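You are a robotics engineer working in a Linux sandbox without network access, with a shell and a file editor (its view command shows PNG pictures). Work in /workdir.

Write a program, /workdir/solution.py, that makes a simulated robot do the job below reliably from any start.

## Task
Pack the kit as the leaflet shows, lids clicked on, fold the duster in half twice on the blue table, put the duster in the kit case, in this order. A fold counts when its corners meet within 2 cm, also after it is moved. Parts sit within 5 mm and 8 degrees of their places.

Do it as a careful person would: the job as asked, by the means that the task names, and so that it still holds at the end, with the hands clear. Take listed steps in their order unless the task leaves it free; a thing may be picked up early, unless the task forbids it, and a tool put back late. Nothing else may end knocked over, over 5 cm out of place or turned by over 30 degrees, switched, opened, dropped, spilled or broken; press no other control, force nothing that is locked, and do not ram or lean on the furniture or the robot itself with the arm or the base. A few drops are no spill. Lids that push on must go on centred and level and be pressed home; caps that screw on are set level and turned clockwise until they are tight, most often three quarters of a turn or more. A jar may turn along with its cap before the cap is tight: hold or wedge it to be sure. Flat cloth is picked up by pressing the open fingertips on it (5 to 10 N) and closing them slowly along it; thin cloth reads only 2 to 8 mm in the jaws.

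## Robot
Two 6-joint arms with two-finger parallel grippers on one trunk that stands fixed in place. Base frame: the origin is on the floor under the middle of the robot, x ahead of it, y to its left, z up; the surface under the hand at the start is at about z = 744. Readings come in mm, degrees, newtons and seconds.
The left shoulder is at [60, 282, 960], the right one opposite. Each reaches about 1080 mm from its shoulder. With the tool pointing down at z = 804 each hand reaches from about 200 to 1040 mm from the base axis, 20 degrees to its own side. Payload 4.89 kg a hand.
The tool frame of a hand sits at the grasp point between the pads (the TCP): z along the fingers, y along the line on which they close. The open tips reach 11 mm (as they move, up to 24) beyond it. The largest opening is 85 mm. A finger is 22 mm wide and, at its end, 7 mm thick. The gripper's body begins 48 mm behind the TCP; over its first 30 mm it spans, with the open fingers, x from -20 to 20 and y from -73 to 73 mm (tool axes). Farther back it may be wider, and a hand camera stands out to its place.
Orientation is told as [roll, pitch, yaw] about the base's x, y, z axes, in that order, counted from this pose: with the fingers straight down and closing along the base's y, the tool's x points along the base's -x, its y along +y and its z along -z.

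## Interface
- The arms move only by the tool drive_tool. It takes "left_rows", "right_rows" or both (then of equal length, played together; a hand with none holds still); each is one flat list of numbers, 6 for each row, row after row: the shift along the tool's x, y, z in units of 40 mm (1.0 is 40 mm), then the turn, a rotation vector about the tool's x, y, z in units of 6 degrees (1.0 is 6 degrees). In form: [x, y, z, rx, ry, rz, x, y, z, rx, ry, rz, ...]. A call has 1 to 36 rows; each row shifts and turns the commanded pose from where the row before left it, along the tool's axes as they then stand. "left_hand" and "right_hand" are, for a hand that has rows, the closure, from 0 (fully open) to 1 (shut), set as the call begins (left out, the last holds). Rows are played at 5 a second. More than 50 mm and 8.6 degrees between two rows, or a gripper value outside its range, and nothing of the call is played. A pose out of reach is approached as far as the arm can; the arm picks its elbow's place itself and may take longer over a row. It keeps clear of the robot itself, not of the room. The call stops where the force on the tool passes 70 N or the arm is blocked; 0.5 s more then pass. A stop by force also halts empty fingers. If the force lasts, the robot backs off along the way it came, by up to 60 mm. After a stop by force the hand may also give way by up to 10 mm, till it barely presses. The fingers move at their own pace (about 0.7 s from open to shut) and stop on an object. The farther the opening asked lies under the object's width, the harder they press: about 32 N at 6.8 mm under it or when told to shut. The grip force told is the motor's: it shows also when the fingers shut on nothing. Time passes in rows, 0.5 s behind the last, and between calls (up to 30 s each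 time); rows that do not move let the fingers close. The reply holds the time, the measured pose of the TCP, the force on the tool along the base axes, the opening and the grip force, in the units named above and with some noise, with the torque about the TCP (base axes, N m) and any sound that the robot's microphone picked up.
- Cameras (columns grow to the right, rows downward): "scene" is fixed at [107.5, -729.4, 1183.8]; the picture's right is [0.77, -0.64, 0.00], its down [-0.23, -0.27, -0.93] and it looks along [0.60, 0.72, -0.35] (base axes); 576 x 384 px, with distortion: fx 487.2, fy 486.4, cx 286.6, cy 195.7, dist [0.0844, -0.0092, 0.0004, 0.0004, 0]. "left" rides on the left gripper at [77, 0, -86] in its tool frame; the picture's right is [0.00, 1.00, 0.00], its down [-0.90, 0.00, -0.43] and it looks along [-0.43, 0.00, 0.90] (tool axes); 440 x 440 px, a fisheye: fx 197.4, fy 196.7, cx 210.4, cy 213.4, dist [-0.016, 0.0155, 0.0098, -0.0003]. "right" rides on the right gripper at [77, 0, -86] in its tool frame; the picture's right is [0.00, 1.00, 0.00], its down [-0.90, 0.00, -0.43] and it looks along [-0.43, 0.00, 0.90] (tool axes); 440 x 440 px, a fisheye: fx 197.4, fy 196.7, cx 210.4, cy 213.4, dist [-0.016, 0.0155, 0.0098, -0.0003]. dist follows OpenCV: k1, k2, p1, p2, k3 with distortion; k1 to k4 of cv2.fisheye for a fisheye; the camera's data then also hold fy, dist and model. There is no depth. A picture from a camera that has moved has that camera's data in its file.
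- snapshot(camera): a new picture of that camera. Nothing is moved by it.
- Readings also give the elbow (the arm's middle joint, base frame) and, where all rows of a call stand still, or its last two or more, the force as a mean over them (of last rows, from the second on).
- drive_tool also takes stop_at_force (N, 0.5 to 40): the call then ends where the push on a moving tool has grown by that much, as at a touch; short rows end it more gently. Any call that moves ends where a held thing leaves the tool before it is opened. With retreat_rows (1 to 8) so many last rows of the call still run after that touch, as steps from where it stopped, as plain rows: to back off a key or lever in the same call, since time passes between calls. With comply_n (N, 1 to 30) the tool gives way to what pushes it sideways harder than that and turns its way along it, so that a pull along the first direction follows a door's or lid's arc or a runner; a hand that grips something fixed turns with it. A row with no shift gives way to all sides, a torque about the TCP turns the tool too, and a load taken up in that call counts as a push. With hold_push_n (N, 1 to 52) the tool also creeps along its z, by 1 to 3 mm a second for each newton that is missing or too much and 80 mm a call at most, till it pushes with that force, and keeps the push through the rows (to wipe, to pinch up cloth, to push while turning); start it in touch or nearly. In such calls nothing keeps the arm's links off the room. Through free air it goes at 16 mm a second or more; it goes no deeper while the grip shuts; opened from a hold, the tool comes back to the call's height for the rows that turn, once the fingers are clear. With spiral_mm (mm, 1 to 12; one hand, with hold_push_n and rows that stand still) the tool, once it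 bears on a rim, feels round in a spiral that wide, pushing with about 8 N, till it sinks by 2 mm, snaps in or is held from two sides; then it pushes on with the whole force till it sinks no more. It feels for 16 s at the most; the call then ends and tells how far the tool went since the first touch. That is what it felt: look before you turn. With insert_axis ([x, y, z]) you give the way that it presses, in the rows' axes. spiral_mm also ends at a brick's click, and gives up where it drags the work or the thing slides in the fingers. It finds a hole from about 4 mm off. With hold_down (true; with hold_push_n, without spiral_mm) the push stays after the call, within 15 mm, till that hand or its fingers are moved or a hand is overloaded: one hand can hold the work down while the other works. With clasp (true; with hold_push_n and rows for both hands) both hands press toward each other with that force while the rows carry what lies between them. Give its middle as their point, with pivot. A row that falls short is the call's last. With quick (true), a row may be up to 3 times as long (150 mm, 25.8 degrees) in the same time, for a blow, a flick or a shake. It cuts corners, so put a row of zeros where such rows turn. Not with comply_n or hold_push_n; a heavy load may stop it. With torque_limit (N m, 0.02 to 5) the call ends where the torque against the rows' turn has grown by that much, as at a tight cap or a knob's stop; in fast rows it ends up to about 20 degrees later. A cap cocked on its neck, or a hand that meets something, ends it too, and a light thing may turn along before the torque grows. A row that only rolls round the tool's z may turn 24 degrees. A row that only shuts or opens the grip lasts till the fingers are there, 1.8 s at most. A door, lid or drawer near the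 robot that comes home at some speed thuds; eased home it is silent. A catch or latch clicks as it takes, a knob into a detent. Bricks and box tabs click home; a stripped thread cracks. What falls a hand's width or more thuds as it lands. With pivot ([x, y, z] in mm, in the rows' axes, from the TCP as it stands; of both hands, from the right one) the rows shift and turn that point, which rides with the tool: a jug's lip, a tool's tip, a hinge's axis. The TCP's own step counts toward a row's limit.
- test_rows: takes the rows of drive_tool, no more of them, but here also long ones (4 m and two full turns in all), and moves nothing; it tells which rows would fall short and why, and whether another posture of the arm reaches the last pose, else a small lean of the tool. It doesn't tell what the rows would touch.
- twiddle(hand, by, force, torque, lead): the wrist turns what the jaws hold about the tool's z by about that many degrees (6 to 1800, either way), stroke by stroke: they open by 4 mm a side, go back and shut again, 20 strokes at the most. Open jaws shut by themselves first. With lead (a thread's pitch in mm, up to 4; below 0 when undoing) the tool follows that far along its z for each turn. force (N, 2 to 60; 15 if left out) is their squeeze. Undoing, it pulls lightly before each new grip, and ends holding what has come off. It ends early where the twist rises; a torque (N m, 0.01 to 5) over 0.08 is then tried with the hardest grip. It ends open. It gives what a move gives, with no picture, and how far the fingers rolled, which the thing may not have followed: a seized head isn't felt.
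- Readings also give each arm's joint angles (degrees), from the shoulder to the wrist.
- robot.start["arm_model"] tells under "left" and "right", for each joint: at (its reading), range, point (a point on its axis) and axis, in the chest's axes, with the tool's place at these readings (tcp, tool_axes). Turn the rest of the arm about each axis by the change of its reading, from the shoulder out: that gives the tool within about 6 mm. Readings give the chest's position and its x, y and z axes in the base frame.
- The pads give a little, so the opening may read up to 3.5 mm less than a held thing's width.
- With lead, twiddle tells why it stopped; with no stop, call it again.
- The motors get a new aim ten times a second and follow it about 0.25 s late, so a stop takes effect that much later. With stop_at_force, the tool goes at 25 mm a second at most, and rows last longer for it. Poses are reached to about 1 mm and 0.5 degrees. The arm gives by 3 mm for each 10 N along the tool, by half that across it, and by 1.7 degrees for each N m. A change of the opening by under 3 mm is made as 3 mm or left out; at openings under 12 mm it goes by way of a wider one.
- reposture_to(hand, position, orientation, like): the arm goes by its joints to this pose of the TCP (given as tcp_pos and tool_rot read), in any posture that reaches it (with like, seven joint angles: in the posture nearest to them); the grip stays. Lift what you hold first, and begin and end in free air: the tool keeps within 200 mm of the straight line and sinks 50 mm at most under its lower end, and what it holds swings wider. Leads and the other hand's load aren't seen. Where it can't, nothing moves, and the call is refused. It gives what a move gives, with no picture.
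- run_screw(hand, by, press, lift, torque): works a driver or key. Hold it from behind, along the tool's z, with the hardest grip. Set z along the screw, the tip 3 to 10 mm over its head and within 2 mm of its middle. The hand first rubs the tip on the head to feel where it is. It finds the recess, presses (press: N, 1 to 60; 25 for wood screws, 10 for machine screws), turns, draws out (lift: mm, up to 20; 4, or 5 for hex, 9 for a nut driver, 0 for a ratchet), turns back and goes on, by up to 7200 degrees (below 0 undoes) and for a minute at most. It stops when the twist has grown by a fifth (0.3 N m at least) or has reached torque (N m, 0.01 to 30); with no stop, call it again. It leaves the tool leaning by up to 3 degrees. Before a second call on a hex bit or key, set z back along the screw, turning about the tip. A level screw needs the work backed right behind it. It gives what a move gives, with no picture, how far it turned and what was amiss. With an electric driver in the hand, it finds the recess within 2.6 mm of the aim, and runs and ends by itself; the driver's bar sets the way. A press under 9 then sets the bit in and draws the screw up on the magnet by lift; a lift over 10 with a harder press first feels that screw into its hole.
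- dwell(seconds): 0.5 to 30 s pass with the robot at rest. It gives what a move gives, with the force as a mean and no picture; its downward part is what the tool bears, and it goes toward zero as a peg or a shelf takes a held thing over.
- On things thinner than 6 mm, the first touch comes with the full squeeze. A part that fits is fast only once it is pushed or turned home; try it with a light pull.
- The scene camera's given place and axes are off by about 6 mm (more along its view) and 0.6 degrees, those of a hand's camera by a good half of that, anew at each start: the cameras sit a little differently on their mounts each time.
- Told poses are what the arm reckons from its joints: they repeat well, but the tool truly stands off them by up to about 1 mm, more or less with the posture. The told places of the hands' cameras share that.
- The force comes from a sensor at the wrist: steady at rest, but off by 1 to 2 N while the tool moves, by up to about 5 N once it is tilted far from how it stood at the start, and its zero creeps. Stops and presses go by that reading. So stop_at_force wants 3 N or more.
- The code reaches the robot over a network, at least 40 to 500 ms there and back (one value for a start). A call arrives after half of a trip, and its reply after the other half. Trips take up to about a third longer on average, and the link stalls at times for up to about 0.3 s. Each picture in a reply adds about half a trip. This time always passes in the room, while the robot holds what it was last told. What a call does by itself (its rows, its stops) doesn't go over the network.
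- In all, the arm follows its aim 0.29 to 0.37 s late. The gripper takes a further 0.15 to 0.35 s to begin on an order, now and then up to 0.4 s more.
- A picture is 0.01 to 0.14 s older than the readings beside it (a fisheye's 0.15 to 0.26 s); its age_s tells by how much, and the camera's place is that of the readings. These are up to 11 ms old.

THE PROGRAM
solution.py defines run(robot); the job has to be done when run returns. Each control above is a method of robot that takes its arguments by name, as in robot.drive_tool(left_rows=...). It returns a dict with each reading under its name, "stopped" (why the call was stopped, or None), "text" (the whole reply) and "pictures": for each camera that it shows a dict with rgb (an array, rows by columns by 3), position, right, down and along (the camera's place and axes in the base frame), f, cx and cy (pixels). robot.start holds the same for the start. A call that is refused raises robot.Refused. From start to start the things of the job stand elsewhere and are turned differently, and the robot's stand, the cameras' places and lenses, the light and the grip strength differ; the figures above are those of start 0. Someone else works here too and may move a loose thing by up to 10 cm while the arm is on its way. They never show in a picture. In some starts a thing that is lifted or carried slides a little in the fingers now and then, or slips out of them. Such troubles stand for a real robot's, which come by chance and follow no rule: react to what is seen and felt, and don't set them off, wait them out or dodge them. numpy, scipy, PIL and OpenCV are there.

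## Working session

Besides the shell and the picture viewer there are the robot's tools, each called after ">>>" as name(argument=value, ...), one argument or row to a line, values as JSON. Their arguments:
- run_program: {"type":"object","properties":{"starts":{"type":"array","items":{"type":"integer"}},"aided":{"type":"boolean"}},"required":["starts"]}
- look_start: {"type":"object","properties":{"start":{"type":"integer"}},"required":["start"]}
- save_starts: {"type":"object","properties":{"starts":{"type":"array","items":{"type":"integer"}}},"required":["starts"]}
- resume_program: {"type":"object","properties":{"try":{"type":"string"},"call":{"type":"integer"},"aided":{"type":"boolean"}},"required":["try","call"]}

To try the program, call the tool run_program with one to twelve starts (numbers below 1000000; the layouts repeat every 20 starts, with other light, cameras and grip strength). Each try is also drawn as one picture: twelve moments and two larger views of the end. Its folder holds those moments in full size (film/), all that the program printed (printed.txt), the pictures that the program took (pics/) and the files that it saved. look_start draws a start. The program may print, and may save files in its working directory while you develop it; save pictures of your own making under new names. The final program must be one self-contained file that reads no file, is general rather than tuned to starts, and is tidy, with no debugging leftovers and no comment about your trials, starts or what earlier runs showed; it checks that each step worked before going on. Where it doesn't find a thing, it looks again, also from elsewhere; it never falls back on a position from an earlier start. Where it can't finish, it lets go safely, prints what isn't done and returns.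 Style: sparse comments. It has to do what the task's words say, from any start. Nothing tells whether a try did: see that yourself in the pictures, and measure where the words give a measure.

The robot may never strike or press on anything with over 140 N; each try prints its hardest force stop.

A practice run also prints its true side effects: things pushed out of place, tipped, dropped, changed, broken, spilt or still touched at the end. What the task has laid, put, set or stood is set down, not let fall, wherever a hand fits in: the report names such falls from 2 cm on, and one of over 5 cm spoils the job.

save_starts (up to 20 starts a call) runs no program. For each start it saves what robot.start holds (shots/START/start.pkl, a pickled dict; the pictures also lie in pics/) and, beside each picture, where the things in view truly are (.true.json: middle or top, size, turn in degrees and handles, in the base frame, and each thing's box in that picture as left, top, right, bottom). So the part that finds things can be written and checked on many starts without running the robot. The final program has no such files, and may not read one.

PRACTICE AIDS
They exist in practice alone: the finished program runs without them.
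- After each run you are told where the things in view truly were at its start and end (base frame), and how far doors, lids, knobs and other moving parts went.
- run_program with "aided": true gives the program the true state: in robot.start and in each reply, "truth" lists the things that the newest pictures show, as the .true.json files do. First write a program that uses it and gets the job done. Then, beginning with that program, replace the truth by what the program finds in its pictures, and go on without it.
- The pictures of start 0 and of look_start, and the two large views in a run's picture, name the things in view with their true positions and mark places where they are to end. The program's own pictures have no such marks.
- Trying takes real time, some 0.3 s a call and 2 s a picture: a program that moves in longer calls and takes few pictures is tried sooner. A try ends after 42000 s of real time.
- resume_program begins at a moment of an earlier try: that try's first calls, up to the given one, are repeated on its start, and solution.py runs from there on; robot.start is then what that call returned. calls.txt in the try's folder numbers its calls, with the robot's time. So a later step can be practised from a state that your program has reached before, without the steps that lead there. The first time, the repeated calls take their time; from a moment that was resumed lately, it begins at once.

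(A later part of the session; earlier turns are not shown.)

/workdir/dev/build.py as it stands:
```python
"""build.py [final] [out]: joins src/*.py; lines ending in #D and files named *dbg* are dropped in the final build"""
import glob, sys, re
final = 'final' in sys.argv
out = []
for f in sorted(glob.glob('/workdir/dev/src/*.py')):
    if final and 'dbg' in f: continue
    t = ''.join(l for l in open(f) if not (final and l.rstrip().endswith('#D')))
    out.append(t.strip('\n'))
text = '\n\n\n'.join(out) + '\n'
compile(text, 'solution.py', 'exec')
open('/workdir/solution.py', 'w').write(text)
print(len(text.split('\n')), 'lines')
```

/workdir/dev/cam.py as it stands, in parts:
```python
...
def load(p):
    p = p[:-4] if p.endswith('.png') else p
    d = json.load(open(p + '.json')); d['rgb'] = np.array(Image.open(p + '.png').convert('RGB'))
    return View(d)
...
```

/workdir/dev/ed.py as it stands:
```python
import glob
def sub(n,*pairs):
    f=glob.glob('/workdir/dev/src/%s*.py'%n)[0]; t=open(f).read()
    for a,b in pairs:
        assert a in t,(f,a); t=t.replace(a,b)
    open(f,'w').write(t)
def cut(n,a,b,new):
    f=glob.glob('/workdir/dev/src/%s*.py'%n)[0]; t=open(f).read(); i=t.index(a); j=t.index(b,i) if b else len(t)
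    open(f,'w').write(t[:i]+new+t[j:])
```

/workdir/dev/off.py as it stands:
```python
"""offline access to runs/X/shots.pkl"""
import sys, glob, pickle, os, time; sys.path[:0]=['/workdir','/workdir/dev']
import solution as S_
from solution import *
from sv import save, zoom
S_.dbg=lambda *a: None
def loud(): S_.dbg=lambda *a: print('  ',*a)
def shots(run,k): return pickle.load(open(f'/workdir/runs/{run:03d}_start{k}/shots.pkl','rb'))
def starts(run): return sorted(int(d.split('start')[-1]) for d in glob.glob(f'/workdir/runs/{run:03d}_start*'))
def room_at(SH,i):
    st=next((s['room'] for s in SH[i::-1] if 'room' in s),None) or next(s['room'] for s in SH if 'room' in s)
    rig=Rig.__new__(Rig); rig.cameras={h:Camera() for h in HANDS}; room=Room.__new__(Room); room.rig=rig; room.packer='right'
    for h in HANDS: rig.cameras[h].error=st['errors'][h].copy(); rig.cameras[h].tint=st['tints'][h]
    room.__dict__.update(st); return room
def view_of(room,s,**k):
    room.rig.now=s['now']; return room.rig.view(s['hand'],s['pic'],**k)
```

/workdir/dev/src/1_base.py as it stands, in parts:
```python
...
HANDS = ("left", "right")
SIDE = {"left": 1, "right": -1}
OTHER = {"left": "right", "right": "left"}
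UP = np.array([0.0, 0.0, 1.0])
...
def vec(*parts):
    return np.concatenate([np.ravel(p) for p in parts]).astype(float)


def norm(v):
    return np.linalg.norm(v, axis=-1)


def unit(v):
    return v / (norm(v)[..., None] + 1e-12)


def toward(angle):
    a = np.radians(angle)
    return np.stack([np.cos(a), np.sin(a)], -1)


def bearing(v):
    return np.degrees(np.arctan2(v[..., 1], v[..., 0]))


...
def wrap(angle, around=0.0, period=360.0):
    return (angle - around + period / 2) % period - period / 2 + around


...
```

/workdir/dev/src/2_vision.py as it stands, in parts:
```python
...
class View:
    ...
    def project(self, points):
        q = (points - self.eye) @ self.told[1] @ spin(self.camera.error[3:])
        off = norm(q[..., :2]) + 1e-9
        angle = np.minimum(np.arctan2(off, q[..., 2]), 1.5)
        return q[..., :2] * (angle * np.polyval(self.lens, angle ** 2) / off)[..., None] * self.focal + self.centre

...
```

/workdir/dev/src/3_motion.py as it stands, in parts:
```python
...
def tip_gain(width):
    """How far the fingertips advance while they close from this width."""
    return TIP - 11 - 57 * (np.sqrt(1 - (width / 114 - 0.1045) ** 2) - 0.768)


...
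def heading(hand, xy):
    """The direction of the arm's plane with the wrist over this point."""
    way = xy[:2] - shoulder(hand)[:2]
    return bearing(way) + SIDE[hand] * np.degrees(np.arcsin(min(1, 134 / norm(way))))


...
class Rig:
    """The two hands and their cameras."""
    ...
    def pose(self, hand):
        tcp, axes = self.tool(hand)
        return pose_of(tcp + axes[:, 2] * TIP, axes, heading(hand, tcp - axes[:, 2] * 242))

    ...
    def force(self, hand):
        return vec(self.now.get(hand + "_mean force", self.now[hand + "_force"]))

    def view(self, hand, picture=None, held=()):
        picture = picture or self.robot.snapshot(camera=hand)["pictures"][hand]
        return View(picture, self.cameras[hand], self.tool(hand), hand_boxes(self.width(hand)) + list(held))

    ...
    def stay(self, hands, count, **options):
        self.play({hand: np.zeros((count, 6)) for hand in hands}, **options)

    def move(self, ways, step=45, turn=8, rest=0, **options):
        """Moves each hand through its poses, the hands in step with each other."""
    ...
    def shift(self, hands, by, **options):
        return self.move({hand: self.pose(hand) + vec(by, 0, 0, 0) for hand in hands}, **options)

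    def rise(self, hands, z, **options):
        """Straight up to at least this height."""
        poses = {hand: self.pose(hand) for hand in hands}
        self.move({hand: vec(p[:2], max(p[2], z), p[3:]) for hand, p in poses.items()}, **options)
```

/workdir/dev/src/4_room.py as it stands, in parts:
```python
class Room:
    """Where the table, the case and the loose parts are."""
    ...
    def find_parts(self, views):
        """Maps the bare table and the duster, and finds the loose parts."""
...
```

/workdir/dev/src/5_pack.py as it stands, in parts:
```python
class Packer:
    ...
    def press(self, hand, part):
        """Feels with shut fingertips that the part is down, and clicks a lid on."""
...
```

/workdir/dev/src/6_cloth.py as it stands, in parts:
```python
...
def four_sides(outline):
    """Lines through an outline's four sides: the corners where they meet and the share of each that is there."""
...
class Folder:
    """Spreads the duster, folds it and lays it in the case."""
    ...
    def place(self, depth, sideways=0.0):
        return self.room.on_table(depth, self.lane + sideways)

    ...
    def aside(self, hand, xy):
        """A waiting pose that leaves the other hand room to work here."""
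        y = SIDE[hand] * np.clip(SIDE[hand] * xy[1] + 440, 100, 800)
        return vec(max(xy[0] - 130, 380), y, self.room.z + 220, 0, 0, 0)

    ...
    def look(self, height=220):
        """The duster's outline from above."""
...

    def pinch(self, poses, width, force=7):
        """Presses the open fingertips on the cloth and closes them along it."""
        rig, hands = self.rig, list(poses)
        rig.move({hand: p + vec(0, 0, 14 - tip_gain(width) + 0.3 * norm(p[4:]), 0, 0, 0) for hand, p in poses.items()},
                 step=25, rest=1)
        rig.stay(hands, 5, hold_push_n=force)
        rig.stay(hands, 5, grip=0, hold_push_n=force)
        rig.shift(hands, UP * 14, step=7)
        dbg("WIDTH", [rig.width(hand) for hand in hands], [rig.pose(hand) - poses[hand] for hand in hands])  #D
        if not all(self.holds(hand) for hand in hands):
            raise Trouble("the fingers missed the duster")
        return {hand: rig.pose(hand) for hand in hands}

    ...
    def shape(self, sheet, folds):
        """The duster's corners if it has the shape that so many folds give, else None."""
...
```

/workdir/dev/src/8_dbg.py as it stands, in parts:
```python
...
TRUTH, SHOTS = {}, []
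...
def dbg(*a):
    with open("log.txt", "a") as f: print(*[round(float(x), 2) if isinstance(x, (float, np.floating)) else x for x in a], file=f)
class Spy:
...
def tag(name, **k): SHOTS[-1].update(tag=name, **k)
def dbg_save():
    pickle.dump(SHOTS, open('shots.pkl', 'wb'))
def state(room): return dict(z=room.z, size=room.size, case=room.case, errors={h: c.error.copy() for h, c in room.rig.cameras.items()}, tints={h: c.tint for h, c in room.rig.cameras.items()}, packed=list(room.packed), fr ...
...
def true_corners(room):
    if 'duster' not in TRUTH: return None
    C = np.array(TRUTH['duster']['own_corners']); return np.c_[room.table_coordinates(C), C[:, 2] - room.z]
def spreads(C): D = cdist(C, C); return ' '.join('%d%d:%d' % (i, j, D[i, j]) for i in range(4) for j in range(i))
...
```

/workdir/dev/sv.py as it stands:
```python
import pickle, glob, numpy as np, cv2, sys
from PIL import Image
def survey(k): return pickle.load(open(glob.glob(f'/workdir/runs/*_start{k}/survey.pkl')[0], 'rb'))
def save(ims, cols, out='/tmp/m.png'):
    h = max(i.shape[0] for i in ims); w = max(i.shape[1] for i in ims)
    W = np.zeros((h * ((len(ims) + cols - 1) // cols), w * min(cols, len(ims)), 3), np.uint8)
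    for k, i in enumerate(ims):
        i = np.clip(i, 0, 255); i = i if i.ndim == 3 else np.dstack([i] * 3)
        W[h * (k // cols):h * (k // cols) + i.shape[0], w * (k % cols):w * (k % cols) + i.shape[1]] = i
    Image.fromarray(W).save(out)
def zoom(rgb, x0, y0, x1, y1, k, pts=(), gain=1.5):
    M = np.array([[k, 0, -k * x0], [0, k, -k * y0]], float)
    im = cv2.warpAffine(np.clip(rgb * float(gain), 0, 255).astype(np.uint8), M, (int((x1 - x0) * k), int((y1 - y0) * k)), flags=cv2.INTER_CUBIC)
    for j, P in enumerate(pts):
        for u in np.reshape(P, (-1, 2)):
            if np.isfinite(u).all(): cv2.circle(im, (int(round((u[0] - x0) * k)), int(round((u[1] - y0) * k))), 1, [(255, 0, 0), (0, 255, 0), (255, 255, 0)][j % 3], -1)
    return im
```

View /tmp/m.png

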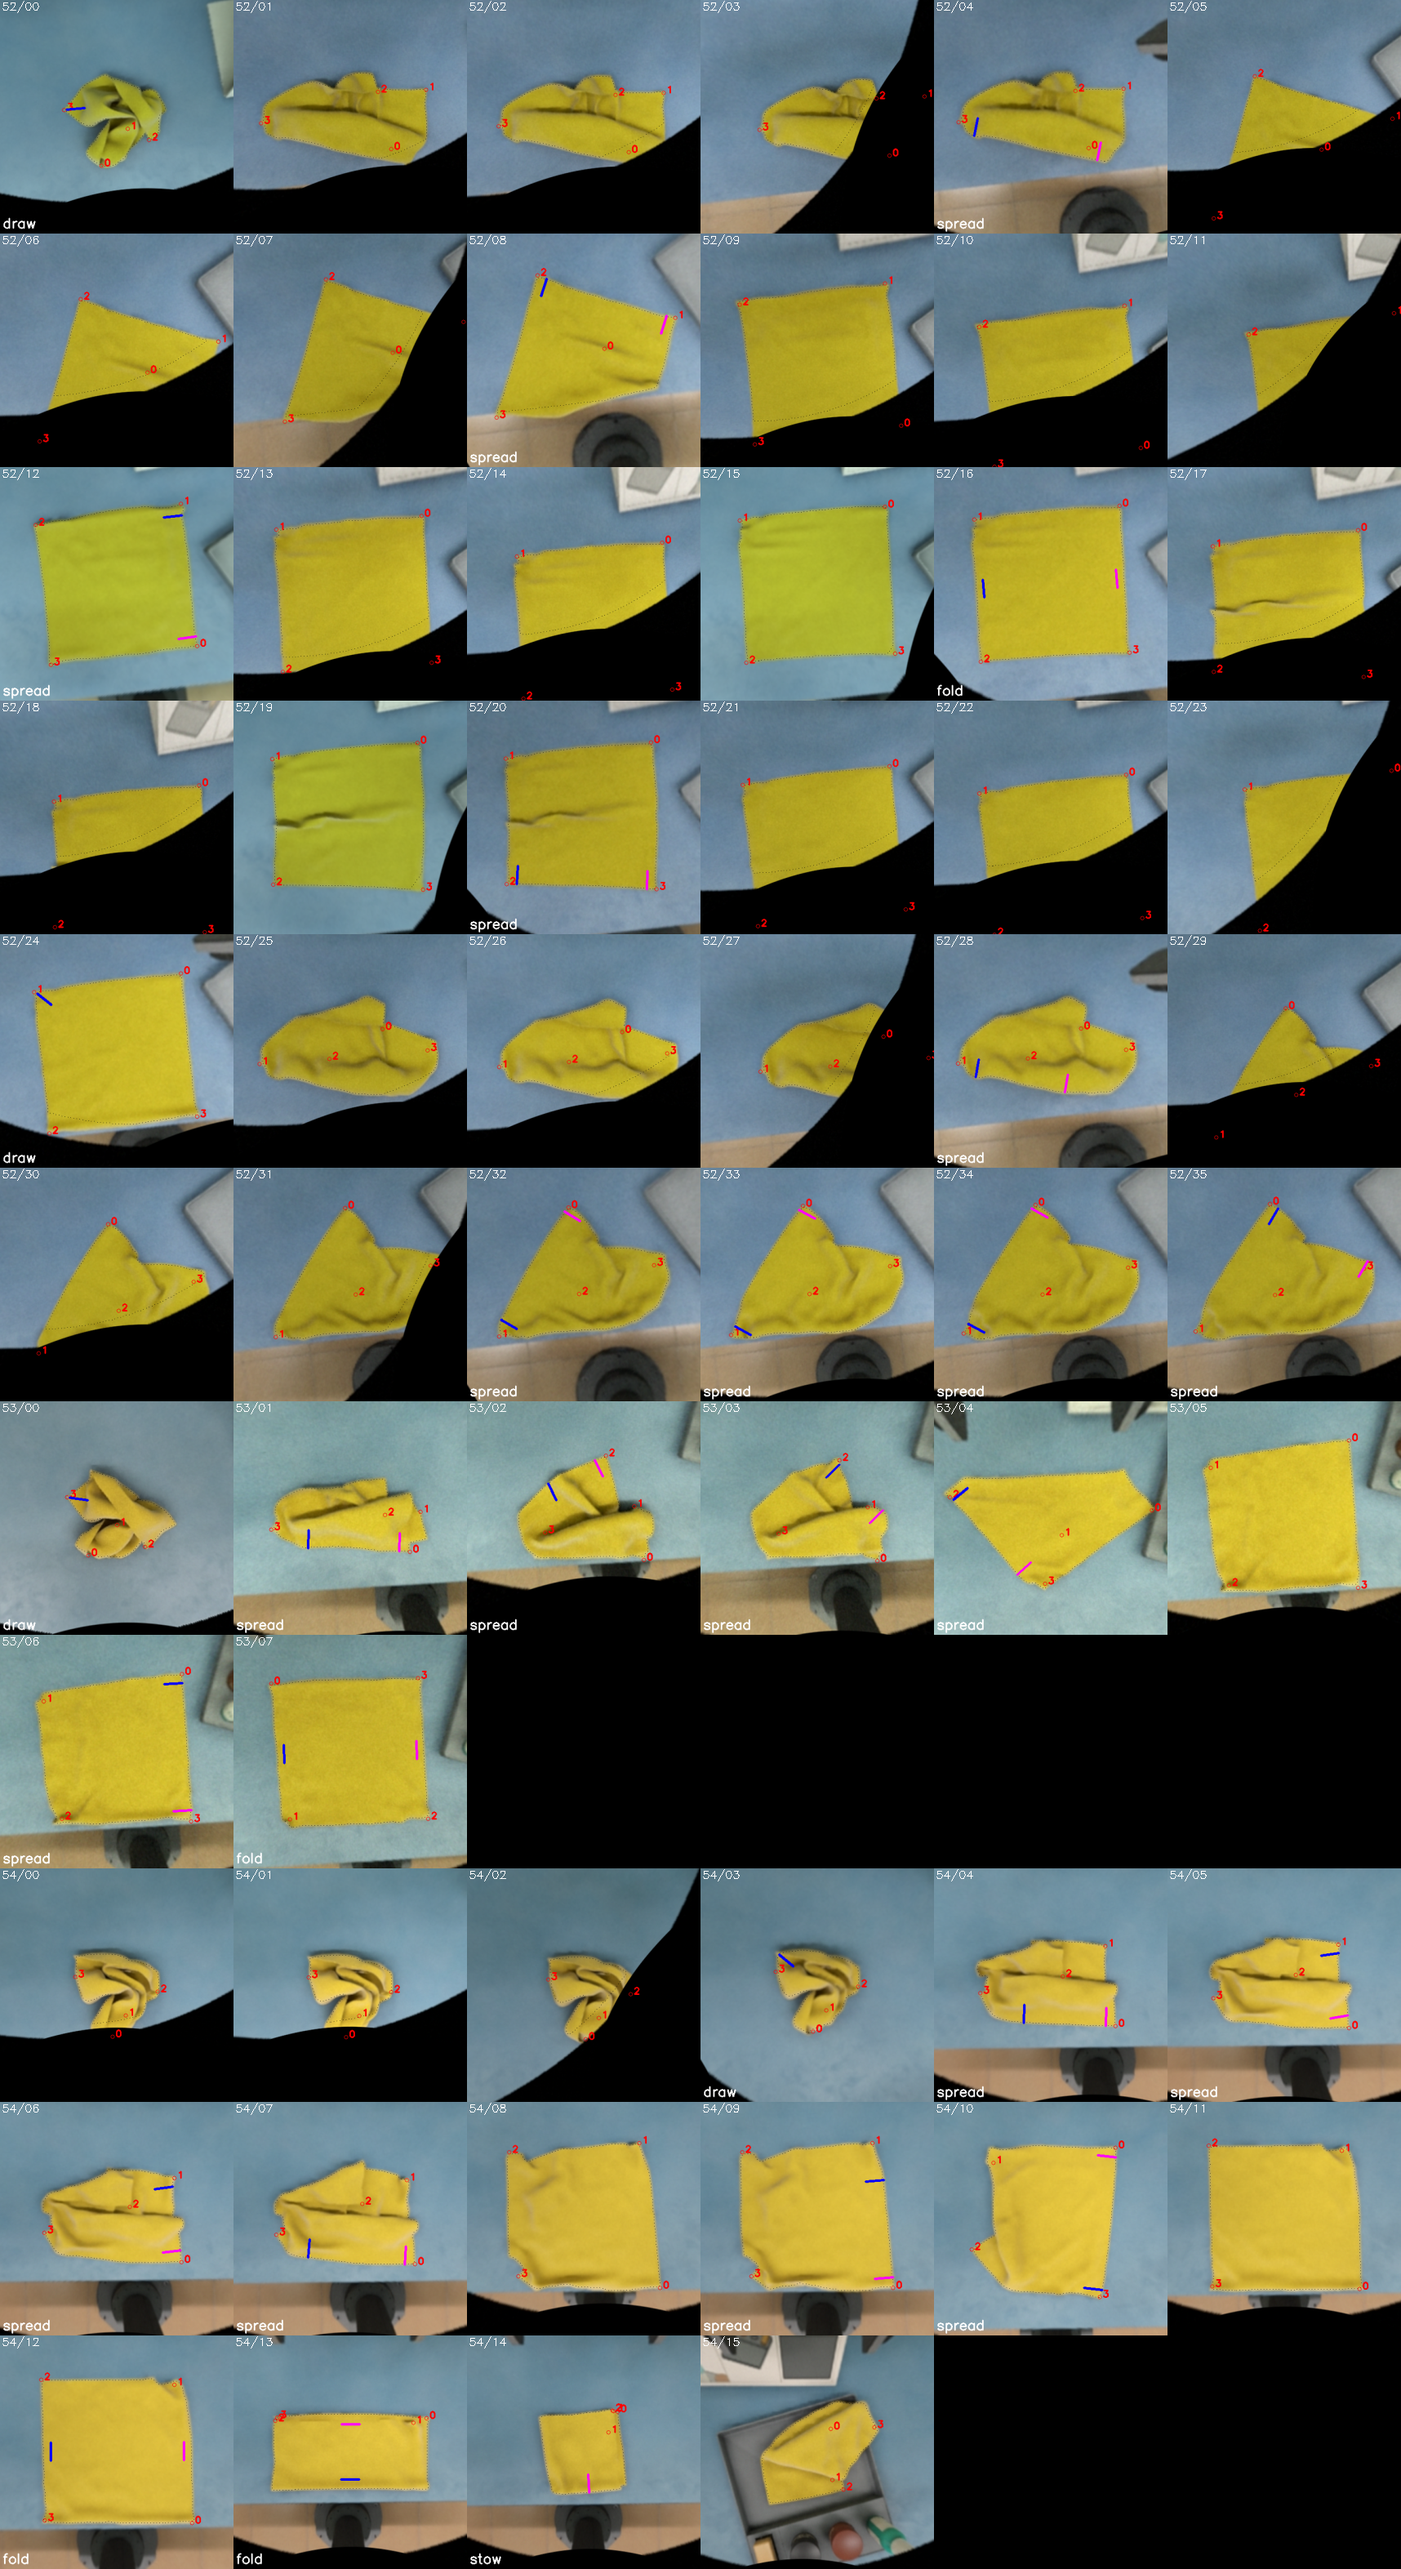

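```bash
cd /workdir && echo 61; tail -8 runs/027_start61/log.txt | cut -c1-330; grep -n -m1 -B7 TROUBLE runs/027_start61/log.txt | cut -c1-300; echo 53; tail -14 runs/027_start53/log.txt | cut -c1-360; echo 54; grep -A40 "SHEET 12" runs/027_start54/log.txt | grep -E "SHEET|HANG" | cut -c1-200;  grep -A60 "SHEET 14" runs/027_start54/log.txt | cut -c1-200 | head -16
```

```text
61
TROUBLE bottle a hand did not get where it was sent
    257.2 l [427.7, 629.3, 1067.3] [0.2, -0.1, 0.0] F[0.0, 0.0, 0.0] w85.2 r [293.4, 338.4, 968.9] [0.0, 0.0, 62.0] F[0.8, 0.8, 0.0] w85.2
    258.2 left_hand=0.00 right_han=0.00 l [427.7, 629.3, 1067.3] [0.2, -0.1, 0.0] F[0.1, 0.1, 0.3] w85.2 r [293.2, 337.2, 969.0] [0.0, 0.2, 61.6] F[1.7, 1.8, 0.1] w85.2 right hand out of reach, approached as far as the arm can: row 1 (row 1: the arm would meet the other arm; sho
TROUBLE bottle a hand did not get where it was sent
    259.2 l [427.7, 629.4, 1067.3] [0.2, -0.1, 0.0] F[0.4, 0.1, 0.1] w85.2 r [293.1, 337.2, 969.0] [0.0, 0.2, 61.6] F[1.9, 1.7, 0.0] w85.2
    260.2 left_hand=0.00 right_han=0.00 l [423.7, 627.4, 1065.0] [0.2, -0.2, 0.0] F[-0.2, 0.5, 0.0] w85.2 r [293.3, 337.3, 969.7] [0.1, 0.2, 61.6] F[1.9, 1.9, 0.8] w85.2 right hand out of reach, approached as far as the arm can: row 1 (row 1: the arm would meet the other arm; sho
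TROUBLE bottle a hand did not get where it was sent
    261.3 l [424.0, 627.4, 1065.1] [0.2, -0.1, 0.0] F[-0.2, 0.5, -0.1] w85.2 r [293.3, 337.3, 969.6] [0.1, 0.2, 61.6] F[1.6, 1.8, 1.1] w85.2
62-    90.6 r [476.3, -195.5, 834.0] [0.0, 0.3, -7.0] F[-0.2, -0.2, -0.6] w0.0
63-    93.2 right_han=0.14 r [478.6, 15.3, 909.0] [-0.1, -0.2, 33.5] F[0.3, -0.6, -0.1] w73.2
64-  #17 right
65-PICK right black lid [-0.56 -0.33] 0.98 0.83
66-    95.7 r [431.9, -18.6, 789.1] [0.0, 0.1, 32.9] F[-0.1, -0.4, 0.5] w73.2
67-  #18 right
68-PICK right black lid [-10.36 -84.75] 0.0 0.13
69:TROUBLE black lid the black lid is not where it was
53
    717.1 l [616.4, 286.6, 929.2] [0.2, 0.0, -88.0] F[0.3, -0.5, -0.5] w2.7 r [624.4, 24.6, 928.2] [0.2, 0.1, -88.2] F[-0.5, -0.1, -0.6] w2.7
  #67 right
HANG hang 118.58 tip 158.27 [[220, 217, 32], [204, 188, 44], [220, -81, 50], [216, -74, 53]] 10:35 20:299 21:269 30:292 31:262 32:9
    720.5 l [687.4, 295.7, 926.9] [19.9, 0.0, -86.2] F[0.0, -1.4, 0.0] w2.7 r [703.2, 34.2, 926.7] [20.1, -0.1, -86.4] F[0.2, -1.3, 0.0] w2.7
  #68 right
HANG hang 118.58 tip 158.27 [[313, 224, 32], [290, 193, 41], [317, -76, 50], [311, -68, 53]] 10:39 20:300 21:270 30:293 31:262 32:9
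    726.5 l [449.5, 283.9, 784.5] [45.3, -0.3, -86.8] F[0.7, -1.8, -0.1] w2.7 r [458.7, 19.1, 783.1] [45.0, -0.2, -86.6] F[1.4, -1.8, 0.0] w2.7 left hand out of reach, approached as far as the arm can: row 26 (row 26: the arm would meet the robot's body;
  #69 right
HANG laid 118.58 tip 20.38 [[206, 219, 1], [184, 196, 1], [175, -81, 15], [176, -72, 11]] 10:31 20:301 21:277 30:292 31:268 32:9
    728.7 left_hand=0.76 right_han=0.76 l [449.5, 283.8, 784.5] [45.3, -0.3, -86.8] F[0.8, -1.9, 0.0] w20.1 r [458.6, 19.1, 783.0] [45.0, -0.2, -86.6] F[1.0, -1.9, -0.3] w20.1
    729.6 l [449.5, 283.8, 784.5] [45.3, -0.3, -86.8] F[0.9, -1.9, -0.2] w20.1 r [452.0, 19.2, 788.6] [45.0, -0.2, -86.6] F[0.8, -2.0, -0.9] w20.1 left hand out of reach, approached as far as the arm can: row 1 (row 1: the arm would meet the robot's body; s
TROUBLE duster a hand did not get where it was sent
    731.3 left_hand=0.65 right_han=0.65 l [449.6, 283.8, 784.5] [45.3, -0.3, -86.8] F[0.7, -1.9, -0.1] w30.0 r [452.1, 19.2, 788.5] [45.0, -0.2, -86.6] F[1.1, -1.8, -0.5] w30.0
    732.2 l [449.5, 283.9, 784.5] [45.3, -0.3, -86.8] F[0.5, -1.6, 0.0] w30.0 r [446.8, 18.7, 794.7] [45.0, -0.2, -86.6] F[0.7, -1.6, -0.6] w30.0 left hand out of reach, approached as far as the arm can: row 1 (row 1: the arm would meet the robot's body; s
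54
SHEET 12 True 81002 [[11, -16, 3], [284, 15, 3], [298, 278, 3], [20, 275, 3]] 10:275 20:410 21:263 30:291 31:370 32:278 0.95
HANG hang 118.1 tip 158.72 [[151, -28, 44], [149, 1, 49], [160, 275, 41], [158, 268, 34]] 10:29 20:303 21:274 30:296 31:267 32:10
HANG hang 118.1 tip 157.41 [[312, -27, 41], [314, 0, 49], [315, 276, 42], [318, 269, 33]] 10:28 20:303 21:276 30:296 31:269 32:11
HANG laid 118.1 tip 18.43 [[165, -25, 15], [157, 0, 4], [166, 274, 3], [172, 270, 16]] 10:28 20:299 21:274 30:295 31:270 32:14
SHEET 13 True 44223 [[166, -25, 14], [157, 1, 4], [165, 274, 4], [171, 270, 16]] 10:29 20:299 21:273 30:295 31:269 32:13 0.5
HANG hang 118.1 tip 157.79 [[168, 114, 24], [163, 120, 62], [151, 141, 26], [154, 142, 24]] 10:38 20:31 21:43 30:31 31:44 32:3
HANG hang 118.1 tip 158.0 [[307, 64, 23], [310, 70, 61], [333, 77, 29], [332, 83, 26]] 10:38 20:30 21:40 30:32 31:43 32:6
HANG laid 118.1 tip 17.93 [[184, 70, 3], [143, 89, 6], [185, 80, 14], [183, 77, 15]] 10:44 20:14 21:43 30:13 31:42 32:3
SHEET 14 True 23608 [[184, 70, 3], [143, 89, 6], [186, 80, 14], [185, 78, 14]] 10:44 20:14 21:44 30:13 31:43 32:2 0.26
SHAPE 2 [156.83 155.5  156.   148.88] [1.01 1.02 1.01 0.99] [9.11 4.46 2.96 6.03] 0.99
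PLAN stow [447.45  -2.1  734.48  94.71  19.93   1.64] 
    603.5 right_han=0.55 r [439.2, -3.6, 827.8] [-20.4, 0.4, 94.9] F[2.0, -0.8, 0.9] w38.4
    605.0 r [439.0, -1.5, 775.2] [-19.9, 0.1, 94.8] F[1.7, -0.3, 1.0] w38.4
    606.7 hold_push=5.00 r [441.5, -1.5, 768.6] [-19.9, 0.1, 94.8] F[1.5, -0.5, 1.0] w38.4
    610.4 hold_push=5.00 right_han=1.00 r [442.8, -1.8, 765.3] [-19.6, -0.1, 94.8] F[0.7, -0.2, 5.4] w2.0
    611.7 r [442.6, -2.0, 777.7] [-19.4, -0.1, 94.8] F[1.7, -0.1, 0.6] w2.0
WIDTH [2.0] [array([ 3.28,  0.82, 20.02,  0.07, -0.61,  0.08])]
    619.6 r [718.9, -443.2, 986.8] [-0.1, -0.3, 34.6] F[-0.2, 0.0, 0.0] w2.0
    623.8 r [785.7, -582.3, 903.1] [-10.1, -0.6, 15.9] F[0.1, -0.8, 0.5] w2.0
  #58 right
HANG hang 128.1 tip 144.4 [[406, -367, 11], [337, -467, 31], [327, -484, 11], [466, -521, 3]] 10:123 20:141 21:28 30:166 31:143 32:144
    630.1 r [727.3, -360.1, 775.7] [-40.0, 0.3, 15.7] F[0.7, -2.6, 1.8] w2.0
  #59 right
HANG laid 128.1 tip 22.38 [[404, -361, 8], [303, -362, 9], [285, -384, 7], [406, -447, 8]] 10:101 20:121 21:28 30:86 31:133 32:136
```

```bash
cd /workdir && cat > dev/pinches.py <<'E'
import sys,glob,re
for f in sorted(glob.glob('/workdir/runs/%03d_*/log.txt'%int(sys.argv[1]))):
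    L=open(f).read().split('\n')
    for i,l in enumerate(L):
        if l.startswith('PLAN'): plan=l.split()[1]
        if l.startswith('WIDTH') and (len(sys.argv)<3 or re.search(sys.argv[2],plan+l.split(']')[0])):
            out=[]
            for h in 'lr':
                R=[re.search(h+r' \[(.*?)\] \[(.*?)\] F\[(.*?)\] w([\d.]+)',x) for x in L[i-4:i]]
                if all(R): 
                    z0=float(R[0][1].split(',')[2]); out.append(h+' rp(%s) '%','.join('%d'%float(a) for a in R[0][2].split(',')[:2])+' '.join('z%.0f F(%s) w%s'%(float(r[1].split(',')[2])-z0,','.join('%.0f'%float(a) for a in r[3].split(',')),r[4]) for r in R[1:3])+' F0 %s'%R[0][3].split(',')[2])
            print(f[23:25],plan,*out)
E
python3 dev/pinches.py 27
```

```text
52 draw l rp(0,0) z-12 F(0,-1,3) w38.5 z-10 F(-1,-1,8) w2.8 F0  0.8
52 spread l rp(0,0) z-10 F(0,-1,1) w35.5 z-11 F(1,-1,7) w2.5 F0  0.7 r rp(0,0) z-11 F(-0,0,2) w36.0 z-11 F(-1,-1,6) w7.5 F0  0.5
52 spread l rp(0,0) z-12 F(0,-0,3) w36.5 z-11 F(1,1,7) w3.5 F0  0.8 r rp(0,0) z-10 F(-0,0,1) w36.0 z-11 F(-2,-1,7) w2.5 F0  0.7
52 spread l rp(0,0) z-12 F(0,-1,6) w36.8 z-10 F(-1,-0,8) w2.5 F0  0.5 r rp(0,0) z-11 F(-1,-0,5) w36.0 z-10 F(0,1,7) w4.0 F0  0.7
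52 fold l rp(0,0) z-12 F(0,-0,4) w50.0 z-8 F(-1,-1,7) w2.5 F0  0.1 r rp(0,0) z-9 F(-0,-0,1) w50.5 z-9 F(-1,-1,8) w0.0 F0  0.8
52 spread l rp(0,0) z-11 F(-0,-1,4) w35.5 z-10 F(-0,-1,7) w2.5 F0  -0.4 r rp(0,0) z-11 F(-0,0,1) w36.0 z-11 F(-2,-1,8) w4.0 F0  0.9
52 draw l rp(0,0) z-12 F(-1,-1,6) w38.5 z-10 F(-0,-1,6) w2.8 F0  -0.3
52 spread l rp(0,-3) z-12 F(0,-1,3) w36.0 z-11 F(1,-0,6) w3.2 F0  -0.6 r rp(0,-3) z-7 F(-0,0,1) w36.5 z-10 F(-1,-1,8) w6.0 F0  1.4
52 spread l rp(0,0) z-11 F(-0,-1,6) w36.5 z-9 F(1,-2,1) w2.0 F0  -0.7 r rp(0,20) z-5 F(-2,0,1) w35.5 z-13 F(-1,-0,4) w0.0 F0  1.9
52 spread l rp(0,0) z-12 F(1,-1,3) w36.0 z-10 F(1,-1,1) w2.8 F0  -1.0 r rp(0,19) z-6 F(-2,0,1) w35.5 z-14 F(-2,1,7) w0.0 F0  1.3
52 spread l rp(0,0) z-12 F(0,-1,2) w36.5 z-10 F(2,-2,5) w2.5 F0  -0.7 r rp(0,28) z-5 F(-2,-0,2) w36.5 z-13 F(-2,0,1) w0.0 F0  1.9
52 spread l rp(0,0) z-12 F(-1,-1,8) w36.8 z-11 F(2,-0,8) w2.8 F0  -0.7 r rp(0,-1) z-12 F(-0,0,2) w36.5 z-11 F(-1,-0,7) w2.5 F0  0.5
53 draw l rp(0,0) z-12 F(-0,-0,4) w38.4 z-11 F(1,0,6) w2.7 F0  0.5
53 spread l rp(0,-3) z-10 F(0,-0,0) w35.7 z-11 F(-1,-1,7) w1.9 F0  0.6 r rp(0,-3) z-12 F(-1,0,4) w36.1 z-11 F(-2,1,8) w3.0 F0  0.3
53 spread l rp(0,-11) z-11 F(1,-1,0) w36.1 z-14 F(1,-0,3) w0.0 F0  0.4 r rp(0,-11) z-15 F(0,1,0) w36.5 z-14 F(-2,-1,7) w2.3 F0  -0.1
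53 spread l rp(0,-9) z-12 F(1,0,0) w36.1 z-12 F(0,-1,7) w2.3 F0  0.7 r rp(0,-9) z-12 F(-1,0,2) w36.1 z-12 F(-0,0,7) w2.3 F0  -0.1
53 spread l rp(0,-2) z-12 F(-0,-0,4) w36.5 z-11 F(1,-1,8) w2.7 F0  0.2 r rp(0,-2) z-14 F(-0,1,2) w36.5 z-13 F(1,0,6) w6.1 F0  -0.3
53 spread l rp(0,0) z-12 F(0,-1,1) w36.5 z-11 F(-1,0,7) w2.3 F0  0.7 r rp(0,0) z-13 F(0,1,0) w36.1 z-12 F(1,2,6) w4.9 F0  -0.2
53 fold l rp(0,0) z-12 F(1,-0,1) w50.2 z-9 F(-1,-0,7) w3.4 F0  0.5 r rp(0,0) z-14 F(-0,-0,3) w50.5 z-8 F(-1,-0,8) w4.9 F0  0.2
54 draw l rp(0,0) z-10 F(0,-0,5) w38.8 z-9 F(1,-1,7) w4.1 F0  0.5
54 spread l rp(0,-5) z-11 F(0,-0,0) w36.7 z-11 F(-4,2,18) w2.0 F0  0.1 r rp(0,-5) z-10 F(-0,-0,0) w35.7 z-12 F(-1,-1,7) w0.0 F0  0.8
54 spread l rp(0,-14) z-13 F(0,-0,0) w36.4 z-13 F(1,0,6) w2.4 F0  -0.1 r rp(0,-14) z-10 F(1,-0,1) w36.4 z-12 F(0,-1,7) w0.0 F0  0.7
54 spread l rp(0,-14) z-14 F(0,-0,1) w36.4 z-13 F(-1,0,6) w2.4 F0  0.1 r rp(0,-14) z-10 F(1,-1,1) w36.4 z-12 F(1,-2,8) w0.0 F0  0.8
54 spread l rp(0,-2) z-11 F(0,0,0) w36.4 z-11 F(1,0,1) w2.0 F0  -0.3 r rp(0,-2) z-12 F(0,-1,2) w36.0 z-11 F(1,-0,7) w5.1 F0  0.3
54 spread l rp(0,-2) z-13 F(-0,0,4) w36.7 z-11 F(-0,1,8) w2.4 F0  -0.4 r rp(0,-2) z-10 F(0,-0,1) w35.7 z-10 F(0,-0,2) w1.7 F0  0.6
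54 spread l rp(0,0) z-12 F(-0,1,4) w36.7 z-10 F(1,1,6) w4.1 F0  -0.2 r rp(0,0) z-12 F(-0,-1,4) w36.0 z-11 F(-1,-1,7) w2.4 F0  0.5
54 fold l rp(0,0) z-11 F(1,0,4) w50.3 z-8 F(0,-0,7) w10.5 F0  -0.3 r rp(0,0) z-11 F(-0,-1,3) w50.3 z-8 F(-1,-1,9) w2.7 F0  0.7
54 fold l rp(0,-16) z-8 F(0,0,2) w50.3 z-11 F(2,1,8) w3.7 F0  1.0 r rp(0,-16) z-13 F(-1,-1,2) w50.3 z-10 F(-1,-2,7) w4.1 F0  0.5
54 stow r rp(-19,0) z-7 F(2,-0,1) w38.4 z-10 F(1,-0,5) w2.0 F0  1.0
```

```bash
cd /workdir && for k in 53 54; do grep -E "SHEET|HANG span" runs/027_start$k/log.txt | tail -9 | head -8 | cut -c1-170; done; cd dev; cat > t9.py <<'E'
from off import *
ims=[]
for k,sel in ((53,(5,6,7)),(54,(9,10,12,13,14))):
    SH=shots(27,k); idx=[i for i,s in enumerate(SH) if s['tag']=='sheet']
    for j in sel:
        i=idx[j]; room=room_at(SH,i); v=view_of(room,SH[i]); C=np.array(SH[i]['T']['duster']['own_corners']); u=v.project(C[1])
        ims.append(zoom(v.rgb,u[0]-35,u[1]-35,u[0]+35,u[1]+35,4.5,[v.project(C)],1.2))
for k,sel in ((53,(-4,-3)),(54,(-9,-8))):
    SH=shots(27,k); idx=[i for i,s in enumerate(SH) if s['tag']=='hang']
    for j in sel:
        i=idx[j]; room=room_at(SH,i); v=view_of(room,SH[i]); C=np.array(SH[i]['T']['duster']['own_corners'])
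        ims.append(zoom(v.rgb,80,20,340,280,315/260,[v.project(C)],1.2))
save(ims,4)
SH=shots(27,53); print(SH[-1]['now']['left_joint angles'],SH[-1]['now']['left_elbow'])
E
python3 t9.py
```

```text
SHEET 2 True 35635 [[5, -24, 1], [112, -11, 12], [215, 39, 1], [70, 168, 5]] 10:108 20:219 21:115 30:202 31:183 32:193 0.42
SHEET 3 True 35027 [[5, -24, 1], [112, -11, 12], [208, 40, 13], [70, 168, 5]] 10:108 20:213 21:108 30:202 31:183 32:188 0.42
HANG span 351.34 tip 340.12 [[197, -141, 274], [207, 45, 229], [192, 268, 328], [197, 85, 152]] 10:191 20:412 21:244 30:257 31:87 32:253
SHEET 4 True 55646 [[293, -129, 11], [254, 52, 1], [342, 268, 1], [160, 90, 1]] 10:184 20:399 21:233 30:256 31:101 32:254 0.65
HANG span 205.66 tip 339.8 [[195, -62, 67], [207, 197, 109], [188, 178, 337], [180, -79, 343]] 10:262 20:361 21:229 30:276 31:362 32:257
SHEET 5 False 77254 [[300, -73, 3], [262, 203, 14], [28, 180, 1], [9, -74, 1]] 10:278 20:371 21:235 30:291 31:375 32:255 0.9
SHEET 6 True 76971 [[300, -73, 3], [262, 203, 14], [28, 180, 1], [9, -74, 1]] 10:278 20:371 21:235 30:291 31:375 32:255 0.9
HANG span 260.83 tip 339.88 [[190, 228, 337], [178, 193, 87], [200, -64, 83], [189, -69, 338]] 10:252 20:387 21:257 30:296 31:362 32:255
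SHEET 9 True 75934 [[7, 13, 3], [294, 50, 3], [279, 307, 3], [34, 292, 3]] 10:288 20:400 21:257 30:280 31:355 32:245 0.89
HANG span 196.96 tip 340.45 [[198, 6, 341], [247, 254, 338], [215, 288, 74], [196, 57, 49]] 10:252 20:388 21:268 30:296 31:353 32:232
SHEET 10 True 67830 [[358, 10, 4], [332, 251, 3], [161, 297, 3], [64, 45, 8]] 10:242 20:347 21:176 30:296 31:338 32:269 0.78
HANG span 271.96 tip 340.62 [[189, -23, 342], [176, 5, 82], [203, 275, 75], [191, 280, 342]] 10:261 20:400 21:271 30:303 31:378 32:267
SHEET 11 False 81594 [[11, -16, 3], [284, 15, 3], [298, 278, 3], [20, 275, 3]] 10:275 20:410 21:263 30:291 31:370 32:278 0.95
SHEET 12 True 81002 [[11, -16, 3], [284, 15, 3], [298, 278, 3], [20, 275, 3]] 10:275 20:410 21:263 30:291 31:370 32:278 0.95
SHEET 13 True 44223 [[166, -25, 14], [157, 1, 4], [165, 274, 4], [171, 270, 16]] 10:29 20:299 21:273 30:295 31:269 32:13 0.5
SHEET 14 True 23608 [[184, 70, 3], [143, 89, 6], [186, 80, 14], [185, 78, 14]] 10:44 20:14 21:44 30:13 31:43 32:2 0.26
[2.8, 49.0, 0.0, 156.2, 250.3, 94.1, -85.6] [379.9, 396.9, 1239.0]
```

View /tmp/m.png

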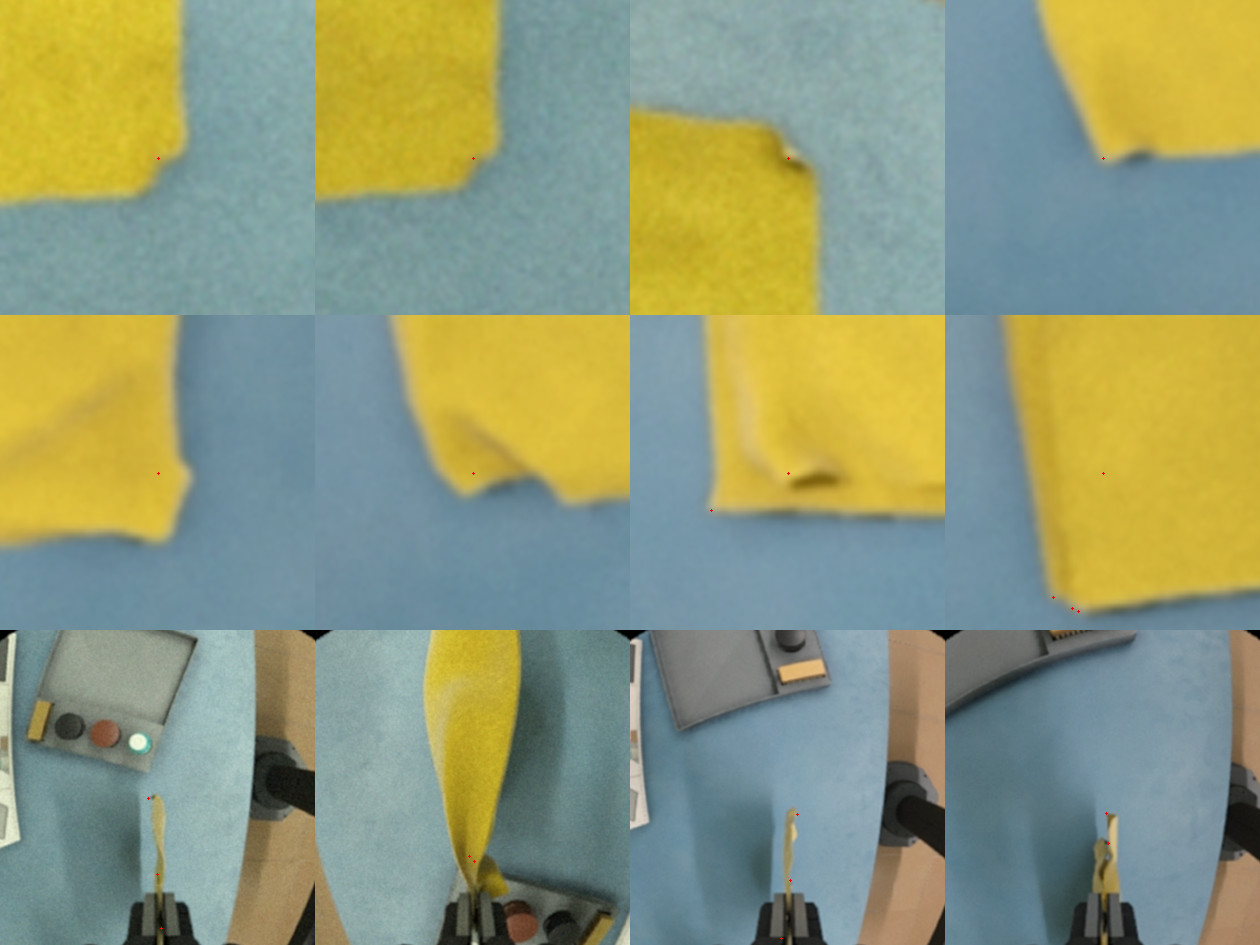

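```bash
cd /workdir
python3 - <<'E'
import re
t=open('/workdir/dev/build.py').read()
t=t.replace("    if final and 'dbg' in f: continue\n","    if final and 'dbg' in f: continue\n    if 'exp' in sys.argv and '9_run' in f: f = '/workdir/dev/exp.py'\n")
open('/workdir/dev/build.py','w').write(t)
E
cat >> dev/src/8_dbg.py <<'E'
def resume_room(robot, run):
    import os
    k = int(os.getcwd().split('start')[-1]); SH = pickle.load(open('/workdir/runs/%03d_start%d/shots.pkl' % (run, k), 'rb'))
    st = [s['room'] for s in SH if 'room' in s][-1]; rig = Rig(robot); room = Room.__new__(Room); room.rig, room.packer = rig, 'right'
    for h in HANDS: rig.cameras[h].error, rig.cameras[h].tint = st['errors'][h].copy(), st['tints'][h]
    room.__dict__.update(st); vs = []; T = dict(TRUTH); TRUTH.clear()
    for s in SH[2:8]: rig.now = s['now']; vs.append(rig.view(s['hand'], s['pic']))
    room.find_parts(vs); rig.now = robot.start; TRUTH.update(T); return room
E
cat > dev/callat.py <<'E'
"""callat.py RUN K pattern: number of the call before each matching log line"""
import sys,re
d='/workdir/runs/%03d_start%s/'%(int(sys.argv[1]),sys.argv[2]); n=0
for l in open(d+'log.txt'):
    if re.match(r'    \d|  #',l): n+=1
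    elif re.search(sys.argv[3],l): print(n,l[:70].strip())
E
python3 dev/callat.py 27 54 "SHEET 1[2-4]"; python3 dev/callat.py 27 53 "SHEET [67]"; head -3 runs/027_start54/calls.txt; grep -n -B1 -A1 "^ *23[0-9]" runs/027_start54/calls.txt | head -14 | cut -c1-100
cd dev; python3 - <<'E'
from ed import *
cut(6,"    def pinch(self, poses, width, force=7):","        rig.shift(hands, UP * 14, step=7)",'''    def press(self, poses, width, force):
        """Sets the fingertips on the cloth with this force; tells what the wrists read when free."""
        rig, hands = self.rig, list(poses)
        rig.move({hand: p + vec(0, 0, 16 - tip_gain(width) + 0.2 * norm(p[4:]), 0, 0, 0) for hand, p in poses.items()},
                 step=25, rest=2)
        zero = {hand: np.clip(rig.force(hand)[2], -2, 2) for hand in hands}
        for hand in hands:
            rig.shift([hand], -30 * UP, step=2.5, stop_at_force=3)
        for _ in range(4):
            rig.stay(hands, 4, hold_push_n=force + max(zero.values()))
            if all(rig.force(hand)[2] - zero[hand] > force - 1.5 for hand in hands):
                break
        return max(zero.values())

    def pinch(self, poses, width, force=7):
        """Presses the open fingertips on the cloth and closes them along it."""
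        rig, hands = self.rig, list(poses)
        rig.stay(hands, 5, grip=0, hold_push_n=force + self.press(poses, width, force))
''')
E
cat > exp.py <<'E'
def run(robot):
    robot = Spy(robot)
    try:
        room = resume_room(robot, 27); f = Folder(room); rig = room.rig; f.middle = f.place(170)
        def C(): return np.array(TRUTH['duster']['own_corners'])
        sheet = f.look(250); corners = four_sides(sheet.outline)[0]
        c = corners[norm(corners - C()[1, :2]).argmin()]; out = unit(c - sheet.middle)
        h = 'left' if out[1] > 0 else 'right'; o = OTHER[h]
        def close(name):
            for a in (-50, 50):
                y = bearing(room.inward) + a
                rig.move({h: vec(c - 15 * out + 35 * toward(y), room.z + 25, y, 0, 0)}, grip=85, rest=1); rig.view(h); tag('close', room=state(room))
            T = true_corners(room); dbg('CLOSE', name, T.round().astype(int).tolist(), spreads(T))
        rig.move({o: f.aside(o, c), h: vec(c, room.z + 120, 0, 0, 0)}); close('before')
        yaw = wrap(bearing(out) + 90, heading(h, c), 180)
        # B: open while pressing
        p = vec(c - 62 * out, room.z, yaw, 0, 0)
        rig.move({h: p + vec(0, 0, 50, 0, 0, 0)}, grip=0); f.press({h: p}, 0, 4)
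        for w in (14, 28, 42, 56, 70):
            rig.move({h: vec(p[:2] + out * w / 2, rig.pose(h)[2:])}, grip=w, step=3, hold_push_n=4)
        rig.rise([h], room.z + 60); close('B')
        # A: hold and wipe
        q = vec(sheet.middle - 90 * out, room.z, heading(o, sheet.middle) - 60 * SIDE[o], 0, 0)
        p = vec(c - 75 * out, room.z, yaw, 0, 0)
        rig.move({h: p + vec(0, 0, 50, 0, 0, 0), o: q + vec(0, 0, 50, 0, 0, 0)}, grip=0); f.press({o: q}, 0, 12); f.press({h: p}, 0, 3)
        rig.shift([h], vec(90 * out, 0), step=5, hold_push_n=3)
        rig.rise(HANDS, room.z + 70); rig.move({o: f.aside(o, c)}); close('A')
        rig.rise(HANDS, room.z + 150); f.shape(f.look(250), 0)
    finally:
        dbg_save()
E
python3 build.py exp
```

```text
238 SHEET 12 True 81002 [[11, -16, 3], [284, 15, 3], [298, 278, 3], [20, 2
254 SHEET 13 True 44223 [[166, -25, 14], [157, 1, 4], [165, 274, 4], [171,
270 SHEET 14 True 23608 [[184, 70, 3], [143, 89, 6], [186, 80, 14], [185,
284 SHEET 6 True 76971 [[300, -73, 3], [262, 203, 14], [28, 180, 1], [9, -
299 SHEET 7 True 81779 [[365, 222, 1], [95, 200, 14], [81, -72, 1], [359,
1 2.9 s drive_tool
2 3.1 s snapshot
3 3.3 s snapshot
229-229 503.7 s snapshot
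230:230 506.9 s drive_tool
231:231 513.6 s drive_tool
232:232 515.5 s drive_tool
233:233 517.3 s drive_tool
234:234 518.6 s drive_tool
235:235 521.9 s drive_tool
236:236 522.1 s snapshot
237:237 523.6 s drive_tool
238:238 523.8 s snapshot
239:239 527.8 s drive_tool
240-240 529.3 s drive_tool
1429 lines
```

>>> resume_program(
  try="027_start54",
  call=238,
  aided=true,
)

```text
start 54: the program crashed; ended at 524 s after 0 calls; force stops 0; side effects: none; picture: runs/028_start54/film.png
truly, at the start (base frame, mm): kit case middle [701.0, -441.0, 748.0], turned 106.0 degrees; cleaner bottle middle [572.0, 152.0, 782.0], turned 91.0 degrees; suede brush middle [468.0, 249.0, 752.0], turned -121.0 degrees; brown cream jar middle [578.0, -37.0, 756.0], turned -69.0 degrees; black cream jar middle [667.0, -61.0, 756.0], turned -167.0 degrees; bottle cap middle [607.0, 343.0, 747.0], turned -115.0 degrees; brown jar lid middle [587.0, -176.0, 742.0], turned 144.0 degrees; black jar lid middle [474.0, 27.0, 742.0], turned 68.0 degrees; duster middle [766.0, 168.0, 757.0], its own corners [[677.0, 182.0, 751.0], [719.0, 156.0, 737.0], [766.0, 93.0, 749.0], [795.0, 256.0, 737.0]], 22% lying open; blue table top [768.0, -133.0, 736.0], turned -89.0 degrees; kit case top [744.0, -428.0, 740.0], turned 106.0 degrees
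truly, at the end (base frame, mm): kit case middle [701.0, -441.0, 748.0], turned 106.0 degrees; cleaner bottle middle [636.0, -565.0, 792.0], turned -21.0 degrees; suede brush middle [579.0, -371.0, 762.0], turned -74.0 degrees; brown cream jar middle [618.0, -504.0, 765.0], turned -168.0 degrees; black cream jar middle [600.0, -436.0, 765.0], turned 99.0 degrees; bottle cap middle [636.0, -565.0, 832.0], turned 140.0 degrees; brown jar lid middle [618.0, -504.0, 783.0], turned 58.0 degrees; black jar lid middle [600.0, -436.0, 783.0], turned -41.0 degrees; duster middle [556.0, -1.0, 739.0], its own corners [[418.0, -148.0, 737.0], [691.0, -113.0, 737.0], [701.0, 150.0, 737.0], [423.0, 143.0, 737.0]], 95% lying open; blue table top [768.0, -133.0, 736.0], turned -89.0 degrees; kit case top [745.0, -428.0, 740.0], turned 106.0 degrees
Traceback (most recent call last):
  File "solution.py", line 1400, in run
    robot = Spy(robot)
  File "solution.py", line 1316, in __init__
    for h in HANDS: s.shot(h, robot.start)
                    ~~~~~~^^^^^^^^^^^^^^^^
  File "solution.py", line 1320, in shot
    SHOTS.append(dict(hand=h, pic=r['pictures'][h], now={k: v for k, v in s.last.items() if k not in ('pictures', 'text', 'truth')}, T=dict(TRUTH), tag=''))
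                                  ~~~~~~~~~~~~~^^^
KeyError: 'left'
```

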